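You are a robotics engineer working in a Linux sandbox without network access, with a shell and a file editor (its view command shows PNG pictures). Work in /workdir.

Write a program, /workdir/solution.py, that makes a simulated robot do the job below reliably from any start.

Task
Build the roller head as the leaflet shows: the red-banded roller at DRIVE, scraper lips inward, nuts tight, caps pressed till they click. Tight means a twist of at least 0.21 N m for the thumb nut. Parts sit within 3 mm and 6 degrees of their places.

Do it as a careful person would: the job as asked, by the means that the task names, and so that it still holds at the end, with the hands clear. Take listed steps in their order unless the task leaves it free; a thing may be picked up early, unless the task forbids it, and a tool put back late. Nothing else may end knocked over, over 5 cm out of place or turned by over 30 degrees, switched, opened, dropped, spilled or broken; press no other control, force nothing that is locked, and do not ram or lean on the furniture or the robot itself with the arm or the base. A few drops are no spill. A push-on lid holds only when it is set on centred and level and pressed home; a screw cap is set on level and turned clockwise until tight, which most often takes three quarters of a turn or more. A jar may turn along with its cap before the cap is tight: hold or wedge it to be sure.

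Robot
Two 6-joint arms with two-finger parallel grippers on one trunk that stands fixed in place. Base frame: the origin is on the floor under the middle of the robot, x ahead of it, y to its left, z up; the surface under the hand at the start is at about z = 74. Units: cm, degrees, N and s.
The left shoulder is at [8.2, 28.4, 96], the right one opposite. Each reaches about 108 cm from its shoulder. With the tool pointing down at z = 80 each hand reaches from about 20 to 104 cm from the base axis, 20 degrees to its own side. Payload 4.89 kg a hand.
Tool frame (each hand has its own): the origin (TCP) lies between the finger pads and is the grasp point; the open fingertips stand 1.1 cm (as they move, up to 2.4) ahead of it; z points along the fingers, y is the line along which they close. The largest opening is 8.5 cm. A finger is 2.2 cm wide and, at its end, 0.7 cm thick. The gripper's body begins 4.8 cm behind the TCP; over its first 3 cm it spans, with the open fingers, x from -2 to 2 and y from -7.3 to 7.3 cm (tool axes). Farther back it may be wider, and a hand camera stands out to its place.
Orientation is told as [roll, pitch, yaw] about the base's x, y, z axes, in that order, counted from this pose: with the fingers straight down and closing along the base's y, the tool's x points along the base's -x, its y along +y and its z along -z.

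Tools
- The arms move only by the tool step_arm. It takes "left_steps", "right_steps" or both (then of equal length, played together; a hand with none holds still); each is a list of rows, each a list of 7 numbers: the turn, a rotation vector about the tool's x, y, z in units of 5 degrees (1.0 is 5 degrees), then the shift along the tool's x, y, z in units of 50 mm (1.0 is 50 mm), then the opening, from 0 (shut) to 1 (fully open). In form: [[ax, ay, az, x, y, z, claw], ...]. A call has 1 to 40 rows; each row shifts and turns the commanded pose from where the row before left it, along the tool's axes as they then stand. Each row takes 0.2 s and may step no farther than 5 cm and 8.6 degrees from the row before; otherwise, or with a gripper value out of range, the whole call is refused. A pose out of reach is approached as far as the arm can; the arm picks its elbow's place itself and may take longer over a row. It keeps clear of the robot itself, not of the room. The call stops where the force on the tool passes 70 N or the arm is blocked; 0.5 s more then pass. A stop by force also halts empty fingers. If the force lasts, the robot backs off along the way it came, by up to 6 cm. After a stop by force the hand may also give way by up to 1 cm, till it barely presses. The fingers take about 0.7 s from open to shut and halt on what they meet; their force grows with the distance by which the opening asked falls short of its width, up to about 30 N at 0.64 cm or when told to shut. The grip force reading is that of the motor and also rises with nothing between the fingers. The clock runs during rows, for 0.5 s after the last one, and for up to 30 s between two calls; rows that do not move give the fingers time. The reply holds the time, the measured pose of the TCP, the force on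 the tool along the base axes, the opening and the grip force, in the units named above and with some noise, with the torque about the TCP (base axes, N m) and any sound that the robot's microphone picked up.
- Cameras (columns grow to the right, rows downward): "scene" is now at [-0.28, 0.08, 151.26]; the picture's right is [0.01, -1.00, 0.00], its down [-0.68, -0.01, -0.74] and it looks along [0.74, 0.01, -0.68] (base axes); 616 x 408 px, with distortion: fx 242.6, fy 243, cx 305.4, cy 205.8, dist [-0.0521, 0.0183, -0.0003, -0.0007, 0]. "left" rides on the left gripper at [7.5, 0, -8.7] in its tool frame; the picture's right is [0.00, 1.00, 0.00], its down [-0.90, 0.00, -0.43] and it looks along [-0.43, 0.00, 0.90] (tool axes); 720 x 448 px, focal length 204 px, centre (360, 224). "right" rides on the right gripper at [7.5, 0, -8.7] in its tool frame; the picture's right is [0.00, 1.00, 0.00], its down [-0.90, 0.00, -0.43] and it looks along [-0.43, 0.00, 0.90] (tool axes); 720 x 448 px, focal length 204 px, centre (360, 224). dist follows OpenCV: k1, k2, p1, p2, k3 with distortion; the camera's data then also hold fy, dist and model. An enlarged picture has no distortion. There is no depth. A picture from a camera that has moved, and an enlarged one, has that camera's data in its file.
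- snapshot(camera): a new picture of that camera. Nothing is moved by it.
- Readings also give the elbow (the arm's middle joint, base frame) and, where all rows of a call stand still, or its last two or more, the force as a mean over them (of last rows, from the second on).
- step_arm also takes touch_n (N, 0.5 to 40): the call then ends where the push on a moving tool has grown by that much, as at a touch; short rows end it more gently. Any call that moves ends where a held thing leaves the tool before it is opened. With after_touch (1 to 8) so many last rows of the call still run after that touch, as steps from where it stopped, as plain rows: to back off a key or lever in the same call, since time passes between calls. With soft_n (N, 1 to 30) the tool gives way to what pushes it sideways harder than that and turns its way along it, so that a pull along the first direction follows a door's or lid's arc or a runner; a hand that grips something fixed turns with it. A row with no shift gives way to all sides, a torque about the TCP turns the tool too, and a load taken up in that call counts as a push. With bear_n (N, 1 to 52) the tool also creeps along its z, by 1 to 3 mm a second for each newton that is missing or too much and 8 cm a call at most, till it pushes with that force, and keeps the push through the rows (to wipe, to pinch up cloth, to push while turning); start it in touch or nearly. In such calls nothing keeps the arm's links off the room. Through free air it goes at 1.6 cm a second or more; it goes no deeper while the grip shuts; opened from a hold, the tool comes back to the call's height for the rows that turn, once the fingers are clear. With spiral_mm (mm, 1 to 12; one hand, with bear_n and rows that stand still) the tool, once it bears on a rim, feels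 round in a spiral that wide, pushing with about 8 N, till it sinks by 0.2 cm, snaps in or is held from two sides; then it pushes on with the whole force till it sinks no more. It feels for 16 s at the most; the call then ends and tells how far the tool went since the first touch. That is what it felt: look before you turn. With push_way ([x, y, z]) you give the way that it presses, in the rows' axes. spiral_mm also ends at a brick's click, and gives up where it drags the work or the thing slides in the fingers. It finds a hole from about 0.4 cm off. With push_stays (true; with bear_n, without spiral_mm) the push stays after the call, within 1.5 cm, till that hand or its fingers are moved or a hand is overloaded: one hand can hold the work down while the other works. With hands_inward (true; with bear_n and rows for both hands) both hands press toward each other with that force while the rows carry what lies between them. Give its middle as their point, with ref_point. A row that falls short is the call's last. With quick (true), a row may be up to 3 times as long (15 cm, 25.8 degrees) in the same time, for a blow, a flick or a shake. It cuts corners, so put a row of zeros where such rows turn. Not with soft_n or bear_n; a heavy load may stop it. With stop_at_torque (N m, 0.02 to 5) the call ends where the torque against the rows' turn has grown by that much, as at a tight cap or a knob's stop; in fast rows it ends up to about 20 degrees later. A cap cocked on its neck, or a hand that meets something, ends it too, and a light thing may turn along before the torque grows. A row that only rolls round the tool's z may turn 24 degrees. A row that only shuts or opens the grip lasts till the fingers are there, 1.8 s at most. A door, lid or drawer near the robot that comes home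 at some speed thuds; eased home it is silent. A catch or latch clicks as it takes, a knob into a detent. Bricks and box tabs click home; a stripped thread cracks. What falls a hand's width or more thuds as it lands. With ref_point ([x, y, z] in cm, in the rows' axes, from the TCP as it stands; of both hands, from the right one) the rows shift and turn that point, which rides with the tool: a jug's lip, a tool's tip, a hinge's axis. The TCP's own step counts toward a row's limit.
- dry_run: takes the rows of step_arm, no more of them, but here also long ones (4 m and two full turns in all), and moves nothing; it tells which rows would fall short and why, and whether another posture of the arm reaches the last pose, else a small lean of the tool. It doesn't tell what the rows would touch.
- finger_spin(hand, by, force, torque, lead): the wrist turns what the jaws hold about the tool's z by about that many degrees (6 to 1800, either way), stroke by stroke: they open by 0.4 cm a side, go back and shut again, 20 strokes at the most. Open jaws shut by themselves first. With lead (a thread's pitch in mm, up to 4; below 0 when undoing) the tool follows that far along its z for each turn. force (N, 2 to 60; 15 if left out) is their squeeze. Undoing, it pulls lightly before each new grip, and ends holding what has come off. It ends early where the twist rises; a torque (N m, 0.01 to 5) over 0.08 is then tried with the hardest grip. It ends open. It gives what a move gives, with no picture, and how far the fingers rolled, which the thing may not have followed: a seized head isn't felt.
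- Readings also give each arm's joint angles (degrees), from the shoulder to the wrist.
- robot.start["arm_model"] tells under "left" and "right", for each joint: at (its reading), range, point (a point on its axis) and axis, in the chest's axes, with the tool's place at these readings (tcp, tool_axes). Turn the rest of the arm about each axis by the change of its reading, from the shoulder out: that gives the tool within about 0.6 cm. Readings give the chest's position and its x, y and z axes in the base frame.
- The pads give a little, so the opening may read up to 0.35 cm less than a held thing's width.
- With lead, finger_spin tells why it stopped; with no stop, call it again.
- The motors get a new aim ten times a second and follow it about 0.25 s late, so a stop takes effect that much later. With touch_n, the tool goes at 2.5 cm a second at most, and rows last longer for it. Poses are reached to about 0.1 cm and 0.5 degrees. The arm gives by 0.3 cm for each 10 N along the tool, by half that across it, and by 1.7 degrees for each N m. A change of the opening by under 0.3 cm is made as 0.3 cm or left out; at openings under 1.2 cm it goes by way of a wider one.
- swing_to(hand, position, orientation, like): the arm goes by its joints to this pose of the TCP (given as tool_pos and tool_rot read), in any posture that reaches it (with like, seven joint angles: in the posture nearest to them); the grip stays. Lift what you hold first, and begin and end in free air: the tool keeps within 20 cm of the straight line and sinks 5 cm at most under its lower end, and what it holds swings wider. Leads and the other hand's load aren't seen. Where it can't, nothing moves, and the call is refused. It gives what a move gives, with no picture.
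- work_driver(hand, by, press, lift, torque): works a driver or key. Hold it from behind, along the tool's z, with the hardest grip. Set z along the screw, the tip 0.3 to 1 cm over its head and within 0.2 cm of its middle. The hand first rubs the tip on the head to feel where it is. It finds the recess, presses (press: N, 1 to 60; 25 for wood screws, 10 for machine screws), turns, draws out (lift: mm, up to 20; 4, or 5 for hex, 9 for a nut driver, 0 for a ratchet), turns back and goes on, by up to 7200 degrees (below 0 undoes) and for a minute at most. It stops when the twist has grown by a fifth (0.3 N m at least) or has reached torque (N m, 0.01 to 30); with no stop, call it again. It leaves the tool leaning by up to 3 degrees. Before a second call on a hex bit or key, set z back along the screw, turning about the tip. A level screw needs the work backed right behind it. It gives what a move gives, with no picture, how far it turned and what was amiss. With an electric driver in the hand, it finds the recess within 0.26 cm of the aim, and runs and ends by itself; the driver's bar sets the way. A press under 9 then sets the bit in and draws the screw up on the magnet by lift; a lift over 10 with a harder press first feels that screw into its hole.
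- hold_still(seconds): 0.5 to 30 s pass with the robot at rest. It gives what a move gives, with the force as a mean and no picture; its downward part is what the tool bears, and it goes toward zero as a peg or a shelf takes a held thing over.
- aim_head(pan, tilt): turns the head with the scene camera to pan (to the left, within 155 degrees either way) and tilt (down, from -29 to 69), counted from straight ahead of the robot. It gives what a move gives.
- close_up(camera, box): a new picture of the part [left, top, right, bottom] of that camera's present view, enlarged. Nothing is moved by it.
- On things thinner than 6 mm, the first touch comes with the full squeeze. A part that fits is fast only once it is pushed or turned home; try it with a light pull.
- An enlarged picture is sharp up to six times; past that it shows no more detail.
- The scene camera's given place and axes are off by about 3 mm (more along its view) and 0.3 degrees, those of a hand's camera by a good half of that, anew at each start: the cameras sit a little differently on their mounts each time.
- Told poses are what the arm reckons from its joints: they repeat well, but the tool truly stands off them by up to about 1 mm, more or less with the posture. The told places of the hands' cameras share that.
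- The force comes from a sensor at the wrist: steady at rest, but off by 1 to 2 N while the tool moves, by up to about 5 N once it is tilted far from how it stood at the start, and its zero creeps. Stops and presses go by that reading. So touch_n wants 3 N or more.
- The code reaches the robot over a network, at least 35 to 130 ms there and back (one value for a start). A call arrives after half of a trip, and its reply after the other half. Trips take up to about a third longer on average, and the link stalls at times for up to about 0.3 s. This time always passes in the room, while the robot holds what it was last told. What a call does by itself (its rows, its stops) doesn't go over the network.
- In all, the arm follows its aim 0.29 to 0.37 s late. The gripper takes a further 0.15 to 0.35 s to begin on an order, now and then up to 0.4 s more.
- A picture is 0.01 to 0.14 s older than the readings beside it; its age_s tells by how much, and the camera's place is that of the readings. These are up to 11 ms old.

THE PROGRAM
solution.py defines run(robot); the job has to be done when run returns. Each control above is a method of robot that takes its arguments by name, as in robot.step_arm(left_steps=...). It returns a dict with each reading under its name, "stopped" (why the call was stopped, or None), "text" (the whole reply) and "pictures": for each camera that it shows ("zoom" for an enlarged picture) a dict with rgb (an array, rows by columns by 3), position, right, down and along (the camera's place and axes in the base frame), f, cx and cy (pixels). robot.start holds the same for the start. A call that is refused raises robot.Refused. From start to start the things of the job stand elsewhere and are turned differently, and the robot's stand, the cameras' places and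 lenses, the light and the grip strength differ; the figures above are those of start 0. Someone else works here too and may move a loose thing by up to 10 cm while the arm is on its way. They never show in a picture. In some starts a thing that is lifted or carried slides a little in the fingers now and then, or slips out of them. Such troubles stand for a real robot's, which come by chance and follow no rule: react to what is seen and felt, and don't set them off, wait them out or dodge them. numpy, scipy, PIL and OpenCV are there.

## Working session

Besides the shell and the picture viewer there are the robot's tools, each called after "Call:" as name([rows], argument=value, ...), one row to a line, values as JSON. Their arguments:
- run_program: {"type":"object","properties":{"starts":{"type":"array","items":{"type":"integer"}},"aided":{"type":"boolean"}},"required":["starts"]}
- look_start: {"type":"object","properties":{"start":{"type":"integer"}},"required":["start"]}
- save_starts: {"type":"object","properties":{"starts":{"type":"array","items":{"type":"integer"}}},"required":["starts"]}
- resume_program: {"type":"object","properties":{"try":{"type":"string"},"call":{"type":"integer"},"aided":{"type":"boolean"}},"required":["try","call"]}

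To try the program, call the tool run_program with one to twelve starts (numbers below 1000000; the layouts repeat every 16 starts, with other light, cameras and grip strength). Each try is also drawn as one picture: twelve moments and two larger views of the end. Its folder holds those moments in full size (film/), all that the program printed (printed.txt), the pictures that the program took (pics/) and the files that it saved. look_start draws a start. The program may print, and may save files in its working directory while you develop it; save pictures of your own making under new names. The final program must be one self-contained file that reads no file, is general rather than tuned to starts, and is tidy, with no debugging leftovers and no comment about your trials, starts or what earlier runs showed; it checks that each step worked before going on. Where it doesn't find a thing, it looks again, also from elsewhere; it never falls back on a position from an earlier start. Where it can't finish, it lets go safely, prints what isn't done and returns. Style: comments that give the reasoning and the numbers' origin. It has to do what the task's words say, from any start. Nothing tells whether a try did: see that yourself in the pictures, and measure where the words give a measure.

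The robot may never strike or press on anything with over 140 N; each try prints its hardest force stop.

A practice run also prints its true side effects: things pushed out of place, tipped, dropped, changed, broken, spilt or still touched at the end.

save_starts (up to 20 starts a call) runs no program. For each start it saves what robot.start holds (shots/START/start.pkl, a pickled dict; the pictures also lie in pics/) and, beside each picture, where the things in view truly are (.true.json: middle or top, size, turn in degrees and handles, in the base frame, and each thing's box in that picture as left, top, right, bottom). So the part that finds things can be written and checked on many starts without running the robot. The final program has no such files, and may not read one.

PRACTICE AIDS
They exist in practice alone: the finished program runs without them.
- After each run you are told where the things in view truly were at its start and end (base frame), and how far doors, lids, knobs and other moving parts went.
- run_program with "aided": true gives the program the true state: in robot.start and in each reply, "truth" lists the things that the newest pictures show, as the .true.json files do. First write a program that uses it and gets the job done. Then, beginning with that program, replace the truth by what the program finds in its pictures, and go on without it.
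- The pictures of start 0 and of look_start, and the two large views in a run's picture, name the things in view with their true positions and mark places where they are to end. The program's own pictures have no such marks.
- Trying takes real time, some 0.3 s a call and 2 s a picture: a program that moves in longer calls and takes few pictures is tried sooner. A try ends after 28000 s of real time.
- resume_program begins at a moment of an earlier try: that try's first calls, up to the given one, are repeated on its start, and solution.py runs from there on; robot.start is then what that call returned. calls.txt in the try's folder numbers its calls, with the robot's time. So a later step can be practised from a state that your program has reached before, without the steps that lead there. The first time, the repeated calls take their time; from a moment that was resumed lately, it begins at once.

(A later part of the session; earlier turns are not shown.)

```bash
cd /workdir; cat src/l_plan.py src/m_seats.py
```

```text
# ---------------------------------------------------------------------------
# Choosing a grasp that works at both ends of a move
# ---------------------------------------------------------------------------

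SPARE = 0.55  # how far each finger stands off a part before it shuts and after it opens


class Hold:
    """The tool's pose in a part's axes, with the width that it grips.

    The fingers come and go along the tool's z, and are clear of the part standoff cm back.
    """

    def __init__(self, kind, pose, width, cost=0.0):
        self.pose, self.width, self.cost = pose, width, cost
        self.opening = round(width + 2 * SPARE, 1)
        body = apply(inverse(pose), kind.skin)
        nearest = body[abs(body[:, 0]) < PAD + 1.5, 2].min()
        self.standoff = np.clip(fingertip(width) - nearest + 1.5, 3.5, 9.0)


def holds_on(kind, width, band, spots, facings=(np.eye(4),), cost=0.0, beside=(0,)):
    """Holds on two sides of a part, width apart, that it offers in a band of heights.

    The closing line runs near one of the spots, and the tool leans about it, which is how
    an arm gains reach.  beside tells where the pads are touched, left and right of a spot.
    """
    holds, tip, height = [], fingertip(width), band[1] - band[0]
    lines = np.array([[(x, y, z) for z in np.linspace(*band, 41)] for x in beside for y in (width / 2, -width / 2)])
    aside, depth = np.array(list(itertools.product(
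        (0, 0.4, -0.4, 0.75, -0.75), (*np.arange(-0.3, 0.75, 0.1), 1.0, 1.4, 2.0)))).T
    slides = np.array([shift(x, 0, z - tip) for x, z in zip(aside, depth)])
    tips = np.array([(x, y, tip, 0) for x in (-PAD, PAD) for y in (-width / 2, width / 2)])
    shut, spread = hand_balls(round(width + 0.4, 1)), hand_balls(round(width + 2 * SPARE, 1))
    coming = np.concatenate([spread - [0, 0, back, 0] for back in (1.5, 3, 5, 7)])
    either_end = kind.same[:, 2, 2].min() < 0
    for spot, facing, lean in itertools.product(spots, facings, range(-90, 91, 10) if either_end else range(-180, 180, 10)):
        upright, base = shift(*spot[:2], 0) @ turn(Z, bearing(facing[:3, 0])), shift(spot) @ facing @ turn(Y, lean) @ DOWN
        x, _, z = np.moveaxis(apply(inverse(base) @ upright, lines) - slides[:, None, None, :3, 3], -1, 0)
        # How much of the shortest line of contact is on the pads; more than their width is no gain.
        covered = ((abs(x) < PAD - 0.1) & (z < tip - 0.03) & (z > tip - 3.6)).mean(2).min(1) * height / min(height, 2 * PAD)
        costs = cost + 8 * np.maximum(0.85 - covered, 0) ** 2 + 0.6 * abs(aside) + 0.3 * np.maximum(0.7 - depth, 0)
        # A dearer hold is worth keeping only if its tips stay farther from some floor.
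        poses, shallowest = base @ slides, np.full(3, np.inf)
        reaches = (carried(inverse(upright) @ poses, tips)[..., :3] * np.sign((inverse(upright) @ base)[:3, 2].round(3))).max(1)
        for index in np.argsort(costs):
            if covered[index] > 0.27 and (reaches[index] < shallowest - 0.07).any():
                balls = carried(poses[index, None], np.concatenate([shut, coming]))[0]
                if (kind.shape.distance(balls[:, :3]) - balls[:, 3] > np.where(balls[:, 3] > 0, 0.4, 0.1)).all():
                    holds.append(Hold(kind, poses[index], width, costs[index]))
                    shallowest = np.minimum(shallowest, reaches[index])
    return holds


@functools.lru_cache(maxsize=None)
def holds_of(kind):
    """All holds of a kind, but for those that its symmetry gives."""
    if kind in ROLLERS:
        return (holds_on(kind, 1.2, (10.6, SQUARE_FOOT), [11.6 * Z])
                + holds_on(kind, 5.0, (1.7, 10.5), [z * Z for z in (6.5, 8.0, 9.3)], cost=1.0))
    if kind is SCRAPER:
        return (holds_on(kind, 2.0, (0, 9.6), [z * Z for z in (6.0, 8.2)], spins(360, 180))
                + holds_on(kind, 3.76, (0, 9.6), [(0.88, 0, 8.6)], [turn(Z, 90), turn(Z, -90)], 3.0))
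    if kind is PLATE:  # a skew grip bites on two opposite edges; it serves only to gain reach
        spots = [(x, 0, 0.5) for x in (0, 2.6, -2.6, 7.3, -7.3)]
        return [hold for skew in (0, 8, -8, 12, -12, 15, -15) for hold in holds_on(
            kind, 5.4, (0, 1.0), spots, [turn(X, skew)], abs(skew) / 2, (-0.3, 0.3))]
    if kind is GEAR:  # best with each pad on two teeth, so that it cannot rock
        return (holds_on(kind, 5.75, (0, 1.0), [0.5 * Z], [turn(Z, TOOTH / 2) @ spin for spin in spins(90, TOOTH)],
                         beside=(-0.55, 0.55))
                + holds_on(kind, 5.8, (0, 1.0), [0.5 * Z], spins(90, TOOTH), 3.0))
    if kind is SPROCKET:
        return holds_on(kind, 2.4, (0.4, 1.35), [0.9 * Z], spins(90, 15))
    if kind is BUSH:
        return holds_on(kind, 2.6, (1.0, 1.8), [1.4 * Z])
    if kind is NUT:
        return holds_on(kind, 2.8, (0.5, 1.5), [1.0 * Z])
    return holds_on(kind, 1.8, (0, 1.2), [0.6 * Z])


def crowding(gaps):
    """What it costs to pass so near some things (the first axis); infinite at a touch."""
    return np.where(gaps > 0.07, (0.25 / (np.maximum(gaps, 0) + 0.15)) ** 2, np.inf).sum(0)


class Berth:
    """One end of a move: an arm at a part's pose, which the part leaves or joins from rise cm above.

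    There is a row for each hold, and a column for each of the part's symmetries and each height
    from which it may be let drop if the fingers lack room.  twists are turns about the upright
    that must stay possible there.  strain is what the posture costs.
    The neighbours take far longer to reckon with: bounds counts in only the fingertips,
    and best() the whole hand and arm.
    """

    STEEPEST = 62  # the tool's lean from upright at which the wrist nears the table

    def __init__(self, arm, thing, holds, pose, rise, drops=(0,), twists=(), grace=0.0):
        kind, self.without, self.grace = thing.kind, [thing], grace
        self.arm, self.holds, self.pose, self.rise = arm, holds, pose, rise
        self.drops = np.repeat(drops, len(kind.same))
        self.twists = [turn_about(pose[:3, 3], Z, twist) for twist in twists]
        self.tools = np.tile(pose @ kind.same, (len(drops), 1, 1)) @ np.array([hold.pose for hold in holds])[:, None]
        self.tools[..., 2, 3] += self.drops
        self.strain = np.full(self.tools.shape[:2], np.inf)
        lean = np.degrees(np.arccos(np.clip(-self.tools[..., 2, 2], -1, 1)))
        index = np.nonzero(lean < self.STEEPEST)
        tools, backs = self.tools[index], np.array([hold.standoff for hold in holds])[index[0]]
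        joints = arm.linkage.joints([tools, self.backed(tools, backs), self.lifted(tools, rise - self.drops[index[1]]),
                                     *(twist @ tools for twist in self.twists)])
        # Near a limit there would be no room left to correct the aim.
        limits = 3 * (ramp(joints[..., 2], 42, 14) ** 2 + ramp(abs(joints[..., 5]), 140, 171) ** 2
                      + ramp(abs(joints[..., 4] - 90), 45, 68) ** 2).max(0)
        # Weight beside the grip pries a part round between the pads.
        lever = np.linalg.norm((self.backed(tools, -1.5)[:, :3, 3] - apply(pose, kind.middle))[:, :2], axis=1)
        costs = limits + (lean[index] / 30) ** 2 + (lever / 3) ** 2 + abs(joints[0, :, 5]) / 600
        costs += 25 * ramp(lever, 3.5, 5) * (kind in ROLLERS)  # too heavy to be held out by its shaft
        costs += (self.drops[index[1]] > 0) * (3 + self.drops[index[1]])
        self.strain[index] = np.where(arm.linkage.usable(joints).all(0), costs, np.inf)

    @staticmethod
    def backed(tools, backs):
        tools = tools.copy()
        tools[..., :3, 3] -= np.asarray(backs)[..., None] * tools[..., :3, 2]
        return tools

    @staticmethod
    def lifted(tools, rises):
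        tools = tools.copy()
        tools[..., 2, 3] += rises
        return tools

    def bounds(self):
        bounds, widths = self.strain.copy(), np.array([round(hold.width, 1) for hold in self.holds])
        for width in np.unique(widths):
            index = np.isfinite(bounds) & (widths == width)[:, None]
            tips = hand_balls(width)[hand_balls(width)[:, 2] == fingertip(width)]
            if index.any():
                bounds[index] += crowding(self.arm.bench.gaps(carried(self.tools[index], tips), self.without) + self.grace)
        return bounds

    def best(self, index, limit=np.inf):
        """The least cost under limit with which a hold can be used here, and the column for it."""
        hold, best, order = self.holds[index], (np.inf, None), np.argsort(self.bounds[index])
        for some in (order[:2], order[2:7], order[7:]):
            some = some[self.bounds[index, some] < min(limit, best[0])]
            if not len(some):
                break
            tools = self.tools[index, some]
            path = [self.backed(tools, back) for back in np.linspace(0, hold.standoff, 4)]
            path += [self.lifted(tools, share * (self.rise - self.drops[some])) for share in (0, 0.5, 1)]
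            path += [twist @ tools for twist in self.twists]
            openings = np.repeat([hold.opening] * 4 + [round(hold.width, 1)] * 3 + [hold.opening] * len(self.twists), len(some))
            gaps = self.arm.gaps(np.concatenate(path), openings, without=self.without)
            costs = self.strain[index, some] + crowding(gaps.reshape(len(gaps), len(path), -1).min(1) + self.grace)
            if costs.min() < best[0]:
                best = costs.min(), some[costs.argmin()]
        return best


class Move:
    """The cheapest hold with which one arm takes a part from one berth to another."""

    def __init__(self, start, end, extra=0.0, seat=None):
        self.start, self.end, self.seat = start, end, seat
        self.arm, self.thing = start.arm, start.without[0]
        self.costs = extra + np.array([hold.cost for hold in start.holds])
        self.least = (self.costs + start.strain.min(1) + end.strain.min(1)).min()
        self.cost, self.hold, self.pick = np.inf, None, None

    def solve(self, limit=np.inf):
        if self.least >= limit:
            return self.cost
        starts = self.start.bounds.min(1)
        bounds = self.costs + starts + self.end.bounds.min(1)
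        for index in np.argsort(bounds):
            limit = min(limit, self.cost - 0.1)
            if bounds[index] >= limit:
                break
            there, _ = self.end.best(index, limit - self.costs[index] - starts[index])
            here, column = self.start.best(index, limit - self.costs[index] - there) if there < limit else (np.inf, None)
            if self.costs[index] + there + here < self.cost:
                self.cost, self.hold = self.costs[index] + there + here, self.start.holds[index]
                self.pick = self.start.tools[index, column]
        return self.cost


def cheapest(moves, limit=np.inf):
    best = None
    for move in sorted(moves, key=lambda move: move.least):
        if move.solve(limit) < limit:
            best, limit = move, move.cost
    return best


class Planner:
    """Finds the next move that brings a part to its seat, or nearer to being put there."""

    LIFT = 3.0  # frees a part from the mats' rings and pegs
    DETOUR = 6.0  # the cost of setting a part down on the way and taking it anew

    def __init__(self, bench, arms):
        self.bench, self.arms = bench, arms

    def berths(self, thing, pose, rise=LIFT, drops=(0,), twists=()):
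        return [Berth(arm, thing, holds_of(thing.kind), pose, rise, drops, twists) for arm in self.arms]

    def lift(self, thing):
        """How far a part has to go up to be free, which is more if a shaft or stud passes through it."""
        bench, rise = self.bench, self.LIFT
        tips = [apply(bench.frame.pose, [x, 0, STUD_TOP]) for x in (POST, -POST)]
        tips += [apply(roller.pose, roller.kind.hull[:, 2].max() * Z) for roller in bench.all(*ROLLERS)
                 if roller.built]
        for tip in tips:
            if thing.gaps(points_as_balls(tip - np.arange(0, 12, 0.3)[:, None] * Z)[None])[0] < 0:
                rise = max(rise, tip[2] - thing.hull()[:, 2].min() + Seat.HOVER)
        return rise

    def free_places(self, thing, rest):
        """Poses on level ground well clear of all else: near each arm, and between them."""
        bench, kind = self.bench, thing.kind
        pose = rest @ shift(-kind.middle)
        hull = apply(pose, kind.hull)
        ends, poses = np.array([hull.min(0) - 1, hull.max(0) + 1]), []
        for spot in itertools.product(np.arange(62, 96, 2.5), np.arange(-50, 51, 2.5), [0]):
            floors = [bench.floor(BUSH, end) for end in ends + spot]  # a bush rests on no rails
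            if floors[0] == floors[1] and min(map(bench.inside, ends + spot)) > 3:
                poses.append(shift(spot + (floors[0] - hull[:, 2].min()) * Z) @ pose)
        # From 3 cm over the footprint nothing is nearer than the floor, if the place is free.
        footprint = np.unique(np.round(apply(pose, kind.skin)[:, :2]), axis=0)
        balls = np.array([[*pose[:2, 3], pose[2, 3] + 3, 0] for pose in np.array(poses) @ inverse(pose) @ shift(hull[:, 2].min() * Z)])
        poses = np.array(poses)[bench.gaps(balls[:, None] + np.pad(footprint, ((0, 0), (0, 2))), [thing]).min(0) > 2.6]
        left, right = (np.linalg.norm(poses[:, :3, 3] - arm.linkage.base, axis=1) for arm in self.arms)
        measures = (np.maximum(left, right), left + 0.5 * right, right + 0.5 * left, left, right) if len(poses) else ()
        return poses[sorted({far.argmin() for far in measures})]

    def landing(self, arm, places, seat=None, drops=None):
        """Among (pose, cost) pairs, the best pose for the load as it is held, and its drop onto it."""
        thing, best = arm.load, (np.inf, None, None)
        terms = (seat.rise, seat.drops, seat.twists) if seat else (self.LIFT, drops or self.drops(thing.kind), ())
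        for pose, extra in places:
            berth = Berth(arm, thing, [arm.hold], pose, *terms, grace=0.15)
            cost, column = berth.best(0, best[0] - extra)
            if cost + extra < best[0]:
                drop = berth.drops[column]
                best = cost + extra, shift(-drop * Z) @ berth.tools[0, column] @ arm.grasp, drop
        if best[1] is None:
            raise Trouble(f"the {thing.kind.name} sits badly in the fingers")
        return best[1:]

    @staticmethod
    def drops(kind):
        """From how high a part may be let go onto level ground."""
        return 0, 1.0 if kind is PLATE else 0.4

    def refuges(self, arm):
        """Where a load can be got rid of: whence it came, upright or lying elsewhere, or just anyhow."""
        thing = arm.load
        rests = [(spin @ rest, cost) for spin in spins(360, 45)
                 for rest, cost in ((np.eye(4), 2 + self.wobble(thing.kind)), (turn(Y, 90) @ turn(Z, 90), 6))]
        rests += [(placed(spin @ DOWN @ arm.grasp, 0), 30) for spin in spins(360, 90)]
        return [(arm.origin, 0)] + [(pose, cost) for rest, cost in rests for pose in self.free_places(thing, rest)]

    @staticmethod
    def wobble(kind):
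        """The cost of standing a part up; a roller would balance on a foot 1 cm wide."""
        return 6.0 * (kind in ROLLERS)

    def pressings(self, thing, point, opening, rise):
        """(cost, arm, tool pose) for each way to put the lowest edge of the fingertips on a point."""
        ways = []
        for arm, lean, aside in itertools.product(self.arms, range(0, 61, 5), range(-150, 181, 30)):
            facing = turn(Z, bearing(point - arm.linkage.base) + aside) @ turn(Y, -lean) @ DOWN
            tool = shift(point) @ facing @ shift(-PAD * (lean > 0), 0, -fingertip(opening))
            way = np.array([shift(height * Z) @ tool for height in (0, rise)])
            if arm.reaches(way).all():
                cost = lean / 10 + abs(aside) / 90 + 1.5 * arm.parked
                ways.append((cost + crowding(arm.gaps(way, opening, [thing]).min(1)), arm, tool))
        return sorted((way for way in ways if way[0] < np.inf), key=lambda way: way[0])

    def dragging(self, thing):
        """An arm, a tool pose on top of a part, and a pull that takes the part into the open."""
        bench, skin = self.bench, points_as_balls(apply(thing.pose, thing.kind.skin))
        skin = skin[skin[:, 2] > skin[:, 2].min() + 0.3]  # the rest is as near to its floor wherever it goes
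        ways, shares = 5 * circle(12), np.linspace(0, 1, 6)
        paths = [np.array([shift(share * way) for share in shares]) for way in ways]
        others = [thing, *bench.all(*MATS)]
        rooms = np.array([bench.gaps(carried(path, skin), others)[1:].min(0, initial=AMPLE) for path in paths])
        homeward = -ways @ unit(thing.middle * [1, 1, 0]) / 5
        merits = rooms.mean(1) + rooms[:, -1] / 2 + 0.5 * homeward
        merits[rooms.min(1) < min(0.0, rooms[0, 0] - 0.1)] = -np.inf
        merits[[bench.inside(thing.middle + way) < thing.kind.radius + 2 for way in ways]] = -np.inf
        best = (-np.inf, None)
        for spot in thing.middle + np.r_[[0 * Z], 0.5 * thing.kind.radius * circle(6)]:
            column = spot + np.arange(thing.kind.radius, -thing.kind.radius, -0.05)[:, None] * Z
            inside = thing.gaps(points_as_balls(column)[:, None]) < 0
            if not inside.any():
                continue
            for cost, arm, tool in self.pressings(thing, column[inside.argmax()], 0.0, 1.5)[:4]:
                for merit, way, path in zip(merits, ways, paths):
                    merit -= 0.1 * cost + 0.3 * np.linalg.norm(spot - thing.middle)
                    if (merit > best[0] and arm.reaches(path @ tool).all()
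                            and arm.gaps(path @ tool, 0.0, [thing]).min() > 0.07):
                        best = merit, (arm, tool, way)
        if best[1] is None:
            raise Trouble(f"no way to get at the {thing.kind.name}")
        return best[1]

    def stroke(self, nut, seat):
        """The arm and hold that turn a nut farthest at a time, and the bearings that they pass."""
        bearings, best = np.arange(360, -360, -8), (-np.inf, None)
        for arm, hold in itertools.product(self.arms, holds_of(NUT)):
            lean = angle_between(hold.pose[:3, 2], -Z)
            merit = -3 * lean - 100 * hold.cost - 20 * arm.parked
            if lean > 45 or merit + 240 < best[0]:
                continue
            tools = shift(seat.pose()[:3, 3]) @ np.array(spins(-360, -8)) @ hold.pose
            high = shift(seat.depth * Z) @ tools
            joints = arm.linkage.joints([tools, high, Berth.backed(high, hold.standoff)])
            free = (arm.linkage.usable(joints) & (joints[..., 2] > 22)).all(0)
            if free.any():
                free[free] = arm.gaps(tools[free], hold.opening, [nut]).min(0) > 0.25
            for is_free, run in itertools.groupby(zip(np.tile(free, 2), bearings), key=lambda pair: pair[0]):
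                run = [angle for _, angle in run][:31]
                if is_free and len(run) > 4 and merit + run[0] - run[-1] > best[0]:
                    best = merit + run[0] - run[-1], (arm, hold, np.array(run))
        if best[1] is None:
            raise Trouble("no room to turn the nut")
        return best[1]

    def clearing(self, thing):
        """The move that lays a stray part on the table, the same side up."""
        starts, drops = self.berths(thing, thing.pose, self.lift(thing)), self.drops(thing.kind)
        rest = min(thing.kind.rests, key=lambda rest: angle_between(rest[2, :3], thing.pose[2, :3]))
        return cheapest([Move(*pair) for spin in spins(360, 45) for pose in self.free_places(thing, spin @ rest)
                         for pair in zip(starts, self.berths(thing, pose, drops=drops))])

    def next_move(self, things, seats):
        # Parts near the frame go first: they get harder to reach as it is built up.
        apart = [np.linalg.norm(thing.middle - self.bench.frame.middle) / 5 for thing in things]
        starts = {thing: self.berths(thing, thing.pose, self.lift(thing)) for thing in things}
        ends = {(thing, seat): self.berths(thing, seat.pose(), seat.rise, seat.drops, seat.twists) for thing in things for seat in seats}
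        extra = dict(zip(things, np.minimum(apart - min(apart), 4)))
        best = cheapest([Move(*pair, extra[thing], seat) for thing, seat in ends for pair in zip(starts[thing], ends[thing, seat])])
        limit = (best.cost if best else 80) - self.DETOUR
        for thing in things if limit > 4 else ():
            detour, cost = self.detour(thing, starts[thing], [end for seat in seats for end in ends[thing, seat]], limit - extra[thing])
            if detour:
                best, limit = detour, cost + extra[thing]
        return best

    def detour(self, thing, starts, ends, limit):
        """The first leg of the cheapest way by a free place, and the cost of the whole way."""
        kind, best, ways = thing.kind, None, []
        rests = spins({PLATE: 180, SCRAPER: 360}.get(kind, 30), 30)
        if thing.tilt > 45:  # it may have to be laid down once more, pointing another way
            rests += [spin @ turn(Y, 90) @ turn(Z, 90) for spin in spins(360, 45)]
        for rest in rests:
            upright = rest[2, 2] > 0.5
            wobbly = upright * self.wobble(kind)
            for pose in self.free_places(thing, rest):
                stops = self.berths(thing, pose, drops=self.drops(kind))
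                legs = [[Move(*pair, wobbly) for pair in zip(starts, stops)],
                        [Move(*pair) for pair in zip(itertools.cycle(self.berths(thing, pose)), ends)]]
                # A stop that leads to no seat may still bring the part nearer to upright.
                blind = 30 + 10 * (not upright) if thing.tilt > (45 if upright else 135) else np.inf
                ways.append((min(move.least for move in legs[0]) + min(blind, *(move.least for move in legs[1])), blind, legs))
        for least, blind, legs in sorted(ways, key=lambda way: way[0]):
            first = least < limit - 1 and cheapest(legs[0], limit)
            if first:
                second = cheapest(legs[1], limit - first.cost)
                cost = first.cost + (second.cost if second else blind)
                if cost < limit:
                    best, limit = first, cost
        return best, limit


# ---------------------------------------------------------------------------
# The leaflet
# ---------------------------------------------------------------------------

class Seat:
    """Where a part belongs: its underside at x and z in the frame, entered from above top."""

    HOVER = 1.2

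    def __init__(self, bench, kind, x, z, top, yaw=0.0):
        self.bench, self.kind, self.x, self.z, self.yaw = bench, kind, x, z, yaw
        self.depth, self.rise = top - z, top - z + self.HOVER
        self.drops = {SCRAPER: (0, 2.6), PLATE: (0, 1.0), RED_CAP: (0, 0.6), GREEN_CAP: (0, 0.6)}.get(kind, (0,))  # these slide down by themselves
        self.twists = {NUT: (-32, -64), GEAR: (-12, 12)}.get(kind, ())  # to start the thread, or to mesh
        self.part, self.clicked, self.done = None, False, False

    @property
    def name(self):
        return f"{self.kind.name}" + (f" at the {'DRIVE' if self.x > 0 else 'IDLE'} end" if self.x else "")

    @property
    def shaft(self):
        """The roller whose upper end this part goes onto, if any."""
        if abs(self.x) == AXLE and self.z >= SHOULDER:
            return self.bench.all(DRIVE if self.x > 0 else IDLE)[0]
        return None

    def holds(self, thing):
        """Whether a loose part has fallen into this seat, the right way round."""
        pose = self.pose()
        off = thing.pose[:3, 3] - pose[:3, 3]
        return (thing.kind is self.kind and thing.kind not in (GEAR, SPROCKET) and thing.inspected
                and np.linalg.norm(off[:2]) < 0.25 and off[2] < min(self.depth, 1.0)
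                and gap(following(thing.kind, thing.pose, pose), np.eye(4))[1] < 5)

    def vacate(self):
        self.part.built, self.part = False, None

    def pose(self):
        frame = self.bench.frame.pose
        if self.shaft:
            return self.shaft.pose @ shift(0, 0, self.z - ROLLER_FOOT)
        return frame @ shift(self.x, 0, self.z) @ turn(Z, self.yaw)


def leaflet(bench):
    """The leaflet's steps 2 to 10, each a list of seats that may be filled in any order."""
    seat = functools.partial(Seat, bench)
    rollers = {AXLE: DRIVE, -AXLE: IDLE}
    pins = {x: ROLLER_FOOT + kind.hull[:, 2].max() for x, kind in rollers.items()}
    squares = ROLLER_FOOT + SQUARE_FOOT
    return [[seat(BUSH, x, BASE_TOP - 1, BASE_TOP) for x in rollers],
            [seat(kind, x, ROLLER_FOOT, BASE_TOP + 0.8) for x, kind in rollers.items()],
            [seat(SCRAPER, x, BASE_TOP, STUD_TOP, yaw) for x, yaw in ((POST, 180), (-POST, 0))],
            [seat(PLATE, 0, SHOULDER, pins[AXLE])],
            [seat(BUSH, x, SHOULDER, pins[x]) for x in rollers],
            [seat(NUT, x, PLATE_TOP, STUD_TOP) for x in (POST, -POST)],
            # The drive shaft's square is the longer, which leaves room to turn its gear into mesh.
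            [seat(GEAR, -AXLE, squares, pins[-AXLE])],
            [seat(GEAR, AXLE, squares, pins[AXLE])],
            [seat(SPROCKET, AXLE, squares + 1.4, pins[AXLE])],
            [seat(RED_CAP, AXLE, pins[AXLE] - 1, pins[AXLE])],
            [seat(GREEN_CAP, -AXLE, pins[-AXLE] - 1, pins[-AXLE])]]
```

```bash
cd /workdir; cat src/n_work.py
```

```text
# ---------------------------------------------------------------------------
# Handling the parts
# ---------------------------------------------------------------------------

def following(kind, old, new):
    """The least move that takes a part from one pose to the like of another."""
    if len(kind.same) > 4:  # round, so its turn about its own axis means nothing
        axes = turn_onto(old[:3, 2], new[:3, 2])
        return shift(apply(new, kind.middle)) @ axes @ shift(-apply(old, kind.middle))
    return min(new @ kind.same, key=lambda pose: gap(pose, old)[1]) @ inverse(old)


class Fitter:
    """Builds the roller head."""

    GIVE = 0.015  # cm that the arm yields sideways to each newton
    TWIST = 0.3  # N m: well over the 0.21 asked for, and about what the pads can give

    def __init__(self, robot):
        self.link, self.bench = Link(robot), Bench()
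        self.arms = [Arm(self.link, hand, self.bench) for hand in HANDS]
        self.eyes = Eyes(self.link, self.bench, self.arms)
        self.planner = Planner(self.bench, self.arms)
        self.steps = leaflet(self.bench)
        self.told = set()  # DEV

    # ----- taking a part -----

    def pick(self, move):
        arm, thing, hold, planned = move.arm, move.thing, move.hold, move.thing.pose
        back = shift(0, 0, -hold.standoff)
        self.eyes.make_way(arm)
        wide = round(min(hold.opening + 2, FULL_OPENING), 1)  # so that the fingers hide less
        arm.spread(wide if arm.gaps([move.pick @ back], wide).min() > 1 else hold.opening)
        arm.travel(move.pick @ back)
        # Anything may have been moved meanwhile, the part or what lies round it.
        self.eyes.glance(arm, thing.middle)
        if thing not in self.bench.things:
            raise Trouble(f"the {thing.kind.name} is no longer where it was")
        fit = self.eyes.measure(thing, [arm.look(thing.hull(), 0.5)], 0.15, stiffness([0.2, 0.2, 0.05], 1))
        thing.pose = fit.pose
        tool = following(thing.kind, planned, thing.pose) @ move.pick
        distance, angle = gap(tool, move.pick)
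        if distance > 1 or angle > 6 or arm.gaps(between(tool @ back, tool, 1), hold.opening, [thing]).min() < -0.08:
            LOG("  replan", distance, angle)
            return False
        arm.open_to(hold.opening)
        arm.settle(tool @ back)
        arm.line(tool, 0.5, touch_n=6)
        arm.wait(2)
        LOG("  at", difference(arm.pose, tool) * [10, 10, 10, 1, 1, 1])
        if gap(arm.pose, tool)[0] < 0.3:
            arm.open_to(0)
        LOG("  gripped", arm.opening, hold.width, arm.force, self.link.reply[f"{arm.hand}_grip_force"])
        if not -0.5 < arm.opening - hold.width < 0.3:
            thing.inspected = False
            arm.withdraw(hold)
            raise Trouble(f"the fingers missed the {thing.kind.name}")
        arm.take(thing)
        lifted = shift(move.start.rise * Z) @ arm.aim
        if not arm.follow(between(arm.aim, lifted, 0.5) + [lifted] * 3, touch_n=15):
            raise Trouble(f"the {thing.kind.name} did not come up")
        self.check_grasp(arm)
        return True

    def check_grasp(self, arm):
        """Measures how the part really sits in the fingers."""
        thing = arm.load
        fit = self.eyes.measure(thing, [arm.look(thing.hull(), 0.5)], 0.3, stiffness(0.3, 3))
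        if fit.score < 0.55:
            # Between flat pads it can only have slid along them or swung about the closing line.
            pads, view = arm.pose @ shift(0, 0, fingertip(arm.opening) - 0.8), arm.look(thing.hull(), 2)
            guesses = [pads @ shift(x, 0, z) @ turn(Y, swing) @ inverse(pads) @ thing.pose
                       for x, z, swing in itertools.product((0, -0.7, 0.7), (0, -0.7, 0.7), range(-45, 46, 15))]
            guesses = [Fit(thing.kind.shape, guess, [view], 0.35, stiffness(0.4, 8), 200).pose for guess in guesses]
            guesses.sort(key=lambda pose: -view.agreement(thing.kind.shape, pose))
            rival = max((Fit(thing.kind.shape, guess, [view], 0.1, stiffness(0.2, 3)) for guess in guesses[:6]),
                        key=lambda fit: fit.score)
            fit = rival if rival.score > fit.score + 0.1 else fit
            LOG("    regrasp", fit.score, difference(fit.pose, thing.pose))
        if fit.score < 0.4:
            raise Trouble(f"the {thing.kind.name} has shifted in the fingers")
        thing.pose, arm.grasp = fit.pose, inverse(arm.pose) @ fit.pose

    def drag(self, thing):
        """Draws a part that cannot be gripped into the open, with the shut fingers bearing on it."""
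        arm, tool, pull = self.planner.dragging(thing)
        LOG("DRAG", thing.kind.name, arm.hand, tool[:3, 3], tool[:3, 2], pull)
        above = shift(1.5 * Z)
        self.eyes.make_way(arm)
        arm.spread(0)
        arm.travel(above @ tool)
        arm.settle(above @ tool)
        if not arm.line(shift(-0.5 * Z) @ tool, 0.15, touch_n=4):
            # The pads are rubber and the table is smooth; 0.2 cm more is a push of about 4 N.
            arm.line(shift(-0.2 * Z) @ arm.aim)
            arm.line(shift(pull) @ arm.aim, 0.3, touch_n=10)
            thing.pose = shift((arm.pose - tool)[:3, 3] * [1, 1, 0]) @ thing.pose
        thing.inspected = False
        arm.line(above @ arm.aim, 0.5, touch_n=10)

    # ----- putting it down -----

    def put_down(self, arm, places, drops=None):
        """Sets the load down on the handiest of some (pose, cost) pairs."""
        thing = arm.load
        goal, drop = self.planner.landing(arm, places, drops=drops)
        arm.travel(shift(Planner.LIFT * Z) @ goal @ inverse(arm.grasp))
        with contextlib.suppress(Trouble):  # if it cannot be seen, the touch still finds the floor
            self.check_grasp(arm)
        tool = shift(drop * Z) @ goal @ inverse(arm.grasp)
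        arm.settle(shift((Planner.LIFT - drop) * Z) @ tool)
        arm.line(shift(-0.15 * (drop == 0) * Z) @ tool, 0.2, touch_n=4)
        arm.wait(2)
        LOG("  put down", drop, difference(arm.pose, tool) * [10, 10, 10, 1, 1, 1], arm.force)
        arm.withdraw(arm.hold)
        thing.pose, thing.inspected = goal, False

    def line_up(self, arm, seat, hover):
        """Measures a seat with the camera that also measures the grasp, so that errors cancel."""
        bench = self.bench
        mouth = apply(seat.pose(), np.concatenate([0.7 * circle(8) + (seat.depth - down) * Z for down in (0, 1.5)]))
        arm.travel(self.eyes.peephole(arm, hover, mouth))
        self.check_grasp(arm)
        near, wide = arm.look(mouth, 1.5), arm.look(bench.frame.hull())
        if self.eyes.measure(bench.assembly(), [wide], 0.2, stiffness(0.08, 0.15), bench.standing).score < 0.4:
            bench.frame.inspected = False
            raise Trouble("the frame has moved")
        fit = self.eyes.measure(bench.frame, [near, wide], 0.2, stiffness(0.08, 0.15))
        if fit.score > 0.45:  # else too little of it shows to better what is known
            bench.move_frame(fit.pose)
        if seat.shaft:  # it may turn and lean, but stays in its lower bush
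            seat.shaft.pose = self.eyes.measure(seat.shaft, [near], 0.1, stiffness(0.02, [0.3, 0.3, 5])).pose

    def fit(self, arm, seat):
        """Takes the load to its seat and lets go of it there."""
        thing, heard = arm.load, len(self.link.sounds)
        for _ in range(3):
            goal, drop = self.planner.landing(arm, [(seat.pose(), 0)], seat)
            above = shift(seat.rise * Z)
            self.line_up(arm, seat, above @ goal @ inverse(arm.grasp))
            goal = following(thing.kind, goal, seat.pose()) @ goal
            arm.travel(above @ goal @ inverse(arm.grasp))
            hold = arm.hold
            with contextlib.suppress(Dropped):  # from here it may well drop into place
                for _ in range(3):  # till it no longer slides in the fingers
                    before = arm.grasp
                    self.check_grasp(arm)
                    arm.settle(above @ goal @ inverse(arm.grasp))
                    if gap(before, arm.grasp)[0] < 0.15:
                        break
                hover = arm.aim
                if not self.insert(arm, seat, goal, drop):
                    arm.line(placed(arm.aim, [*arm.aim[:2, 3], hover[2, 3]]), 0.5)
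                    self.check_grasp(arm)
                    continue
            landed = thing.pose
            arm.withdraw(hold)
            seat.part, thing.built = thing, True
            thing.pose = following(thing.kind, landed, seat.pose()) @ landed if seat.kind is not GEAR else placed(landed, goal[:3, 3])
            seat.clicked = "snap" in self.link.sounds[heard:]
            self.check_seat(arm, seat)
            return
        raise Trouble(f"the {seat.name} would not go on")

    def insert(self, arm, seat, goal, drop):
        """Brings the load down from over its seat; False if it will not go."""
        if seat.kind is NUT:  # it meets the thread 0.9 cm short of the plate, and must catch it
            if not self.lower(arm, shift(0.95 * Z) @ goal):
                return False
            arm.follow([turn_about(goal[:3, 3], Z, -angle) @ arm.aim for angle in range(8, 65, 8)])
            return True
        mates = [gear for gear in self.bench.all(GEAR) if gear.built]
        if seat.kind is GEAR and mates:  # on its square but over the other gear, turn teeth to gaps
            if not self.lower(arm, shift(1.7 * Z) @ goal):
                return False
            line = bearing(mates[0].middle - goal[:3, 3])
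            phase = 2 * line + TOOTH / 2 - bearing(mates[0].pose[:3, 0]) - bearing(goal[:3, 0])
            twist = turn_about(goal[:3, 3], Z, wrap(phase, TOOTH))
            LOG("  mesh", wrap(phase, TOOTH))
            arm.line(twist @ arm.aim, swing=3)
            arm.wait(3)
            seat.shaft.pose = twist @ seat.shaft.pose
        return self.lower(arm, shift(drop * Z) @ goal)

    def lower(self, arm, goal):
        """Goes straight down till the load is at a pose's height; False if it stays on a rim."""
        level, free, searches = (goal @ inverse(arm.grasp))[2, 3], arm.force, 0
        for _ in range(12):
            # Aiming 0.3 cm too deep presses it home with about 7 N.
            arm.line(placed(arm.aim, [*arm.aim[:2, 3], level - 0.3]), 0.25, touch_n=7)
            arm.wait(3)
            felt, short = arm.force - free, arm.pose[2, 3] - level
            LOG("  lowered", difference(arm.pose @ arm.grasp, goal) * [10, 10, 10, 1, 1, 1], felt, arm.torque, bool(self.link.reply["stopped"]))
            if short < 0.22:
                return True
            if np.linalg.norm(felt[:2]) > 2.5:  # its guide pulls it aside: give way
                arm.line(shift(self.GIVE * felt * [1, 1, 0]) @ arm.aim)
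                arm.wait(2)
            elif searches < 4:
                self.search(arm, searches)
                searches += 1
            else:
                break
        return False

    def search(self, arm, attempt):
        """Feels for the way in, with the load bearing lightly on something."""
        height = arm.pose[2, 3]
        LOG("  SEARCH", attempt)
        if attempt == 0:  # a firmer push, for a part that only rubs
            arm.line(shift(-0.45 * Z) @ arm.aim, 0.15)
        elif arm.load.kind in (GEAR, SPROCKET) and attempt != 2:  # corners of a square, or teeth
            pressed = shift(-0.15 * Z) @ arm.aim
            for angle in (2, 4, -2, -4, -6, 6, 8, -8, 0):
                arm.follow([turn_about(arm.load.pose[:3, 3], Z, angle * attempt ** 0.5 * 0.5) @ pressed] * 3)
                if arm.pose[2, 3] < height - 0.12:
                    break
        else:
            arm.follow([arm.aim] * 2, bear_n=10, spiral_mm=2 + attempt, push_way=(-arm.pose[2, :3]).tolist())
            LOG("   ", self.link.reply["stopped"], [l for l in self.link.reply["text"].split("\n") if not l.startswith(('left', 'right', 't:', 'chest', 'head', 'stopped'))])

    def check_seat(self, arm, seat):
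        """Looks whether a part is in its seat, and how far it has yet to go down."""
        thing, view = seat.part, arm.look(apply(seat.pose(), seat.kind.hull), 1.0)
        seated, fits = placed(thing.pose, seat.pose()[:3, 3]), []
        for height in np.arange(0.8 * (seat.kind is NUT), seat.depth + 0.5, 0.5):
            thing.pose = shift(height * Z) @ seated
            fits.append(self.eyes.measure(thing, [view], 0.25, stiffness([0.1, 0.1, 0.25], 3)))
            if fits[-1].score > 0.6:
                break
        fit = max(fits, key=lambda fit: fit.score)
        off = fit.pose[:3, 3] - seated[:3, 3]
        if fit.score < 0.35 or np.linalg.norm(off[:2]) > 0.3 or angle_between(fit.pose[:3, 2], seated[:3, 2]) > 6:
            seat.vacate()
            thing.inspected = False
            raise Trouble(f"the {seat.name} is not in its place")
        thing.pose = fit.pose if seat.kind in (GEAR, NUT) or off[2] > 0.25 else seated
        seat.done = off[2] < 0.25 and seat.kind is not NUT and (seat.clicked or seat.kind not in CAPS)
        LOG("  seat", seat.name, off * 10, seat.done)

    # ----- making it fast -----

    def press(self, seat):
        """Presses a part home with the fingertips: shut on a cap, else astride its shaft or stud."""
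        thing, heard = seat.part, len(self.link.sounds)
        opening = 0.0 if seat.kind in (*CAPS, PLATE) else 1.4
        top = apply(seat.pose(), Z * {DRIVE: 10.6, IDLE: 10.6}.get(seat.kind, seat.kind.hull[:, 2].max()))
        rise = max(thing.pose[2, 3] - seat.pose()[2, 3], seat.depth) + 1.5
        ways = self.planner.pressings(thing, top, opening, rise)
        if not ways:
            raise Trouble(f"no way to press on the {thing.kind.name}")
        _, arm, tool = ways[0]
        self.eyes.make_way(arm)
        arm.spread(opening)
        arm.travel(shift(rise * Z) @ tool)
        arm.settle(shift(rise * Z) @ tool)
        for force in (15, 32) if seat.kind in CAPS else (15,):  # push fits take 30 N at the most
            arm.line(shift(-1.6 * Z) @ tool, 0.15, touch_n=force)
            LOG("  pressed", difference(arm.pose, tool)[:3] * 10, arm.force, self.link.sounds[heard:])
            seat.clicked = "snap" in self.link.sounds[heard:]
            if seat.clicked:
                break
        arm.line(shift(rise * Z) @ tool, 1.0)
        arm.spread(5)
        self.check_seat(arm, seat)
        if not seat.done:
            if thing.pose[2, 3] - seat.pose()[2, 3] > 0.25:  # it has caught on something: take it off again
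                seat.vacate()
            raise Trouble(f"the {seat.name} did not go home")

    def tighten(self, seat):
        """Runs a nut down stroke by stroke, about its own axis however the tool has to lean."""
        nut = seat.part
        arm, hold, bearings = self.planner.stroke(nut, seat)
        LOG("STROKES", arm.hand, angle_between(hold.pose[:3, 2], -Z), hold.cost, bearings[[0, -1]])

        def tool(angle):
            return shift(nut.pose[:3, 3]) @ turn(Z, angle) @ hold.pose

        def measure(spread):
            fit = self.eyes.measure(nut, [arm.look(nut.hull(), 0.5)], 0.2, stiffness(spread, 0.5))
            nut.pose = placed(nut.pose, fit.pose[:3, 3])
            return fit.score > 0.3

        def twist():
            """N m about the nut's axis, counted from the readings with open fingers."""
            lever = (arm.pose[:3, 3] - nut.pose[:3, 3]) / 100
            return (arm.torque - torque + np.cross(lever, arm.force - force))[2]

        def tight():
            """One reading is good to 0.03 N m and may be a jolt, so two have to agree."""
            return sorted(twists)[-2] > self.TWIST

        self.eyes.make_way(arm)
        arm.spread(hold.opening)
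        arm.travel(tool(bearings[0]) @ shift(0, 0, -hold.standoff))
        if not measure(0.1):
            self.check_seat(arm, seat)
        arm.settle(tool(bearings[0]) @ shift(0, 0, -hold.standoff))
        arm.line(tool(bearings[0]), 0.5, touch_n=6)
        snug, twists = False, [0, 0]
        for _ in range(int(3600 / np.ptp(bearings)) + 6):  # it takes about six turns
            arm.wait(2)
            force, torque = arm.force, arm.torque
            arm.open_to(0)
            if abs(arm.opening - hold.width) > 0.4:
                break
            if snug:
                # A torque stop comes late and then turns back, so the last degrees go step by step.
                for reached in np.arange(bearings[0], bearings[-1], -2)[1:14]:
                    arm.follow([tool(reached)] * 3)
                    twists.append(twist())
                    if tight():
                        break
                LOG("  twists", np.array(twists[-13:]))
                snug = max(twists[-13:]) > 0.1
            else:
                snug = not arm.follow([shift(PITCH * (angle - bearings[0]) / 360 * Z) @ tool(angle)
                                       for angle in bearings], stop_at_torque=0.12)
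                reached = min(bearings, key=lambda angle: gap(tool(angle), arm.aim)[1])
                arm.wait(3)
            held = arm.force
            arm.open_to(hold.opening)
            if tight() or len(twists) > 50:
                break
            arm.wait(2)
            LOG("  stroke", snug, bearings[0] - reached, "force", held - arm.force, "high", round(nut.pose[2, 3] - seat.pose()[2, 3], 2))
            # The sideways pull tells how far the axis was missed; half of that is made good.
            nut.pose = shift(self.GIVE / 2 * (held - arm.force) * [1, 1, 0] + PITCH * (reached - bearings[0]) / 360 * Z) @ nut.pose
            arm.follow([tool(angle) for angle in bearings[::-1] if angle > reached] + [tool(bearings[0])] * 3)
            if not measure([0.002, 0.002, 0.1]):
                break
            arm.line(tool(bearings[0]))
        arm.withdraw(hold)
        LOG("  tight", sorted(twists)[-3:], nut.pose[2, 3] - seat.pose()[2, 3])
        seat.done = sorted(twists)[-2] > 0.25 and nut.pose[2, 3] - seat.pose()[2, 3] < 0.3
        if not seat.done:
            raise Trouble(f"the {seat.name} is not tight")

    # ----- the whole job -----

    def advance(self, seats, attempt):
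        """Does the next thing that these seats of one step call for."""
        started = [seat for seat in seats if seat.part]
        if started:
            (self.tighten if started[0].kind is NUT else self.press)(started[0])
            return
        things, strays = self.eyes.find(seats[0].kind), self.bench.strays()
        for seat, thing in itertools.product(seats, strays):
            if seat.holds(thing):
                seat.part, thing.built = thing, True
                return
        # What has fallen on the frame comes first, or it would be built in.
        things = [thing for thing in strays if thing in things] or strays or things
        wanted = [seat for seat in seats if seat.kind is things[0].kind]
        move = self.planner.next_move(things, wanted) if wanted else self.planner.clearing(things[0])
        thing = move.thing if move else min(things, key=lambda thing: thing.inspected)
        if move: LOG("MOVE" if thing.inspected else "PLAN", thing.kind.name, move.arm.hand, move.seat and move.seat.name, round(move.cost, 1), "lean", round(angle_between(move.pick[:3, 2], -Z)))  # DEV
        if not thing.inspected:
            self.eyes.confirm(thing, attempt)
        elif not move:
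            self.drag(thing)
        elif self.pick(move):
            if move.seat:
                self.fit(move.arm, move.seat)
            else:
                self.put_down(move.arm, [(move.end.pose, 0)])

    def recover(self):
        """Frees the hands and takes them out of the way."""
        for arm in self.arms:
            with contextlib.suppress(Dropped):
                arm.escape()
                if arm.load:
                    self.put_down(arm, self.planner.refuges(arm), (0, 0.4, 1, 2, 3))
            arm.park()

    def work(self, seats):
        """Keeps at one step till it is done; False if it will not be."""
        patience, failed = 16, False
        for attempt in range(40):
            try:
                if failed:
                    self.recover()
                    self.eyes.survey()
                frame, = self.eyes.find(FRAME)
                if not self.eyes.calibrated:
                    self.eyes.calibrate()
                elif not frame.inspected:
                    self.eyes.follow_frame(attempt)
                failed = False
                self.arms[0].wait(1); CHECKPOINT(self)  # DEV
                self.advance([seat for seat in seats if not seat.done], attempt)
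            except Exception as trouble:  # whatever it was, the hands must be got clear
                LOG("TROUBLE", trouble, "" if isinstance(trouble, Trouble) else _tb.format_exc())
                if str(trouble) not in self.told: print(f"Trouble: {trouble}."); self.told.add(str(trouble))  # DEV
                patience, failed = patience - getattr(trouble, "weight", 1), True
            if patience <= 0 or all(seat.done for seat in seats):
                break
        return all(seat.done for seat in seats)

    def build(self):
        for seats in self.steps:  # each rests on the one before, so a failed step ends the job
            if not all(seat.done for seat in seats) and not self.work(seats):
                break
        for _ in range(3):
            with contextlib.suppress(Trouble):
                self.recover()
                break
        undone = [seat.name for seats in self.steps for seat in seats if not seat.done]
        print(f"Not done: {', '.join(undone)}." if undone else "The roller head is built.")


def run(robot):
    if fitter := RESUMED(): return fitter.build()  # DEV
    Fitter(robot).build()
```

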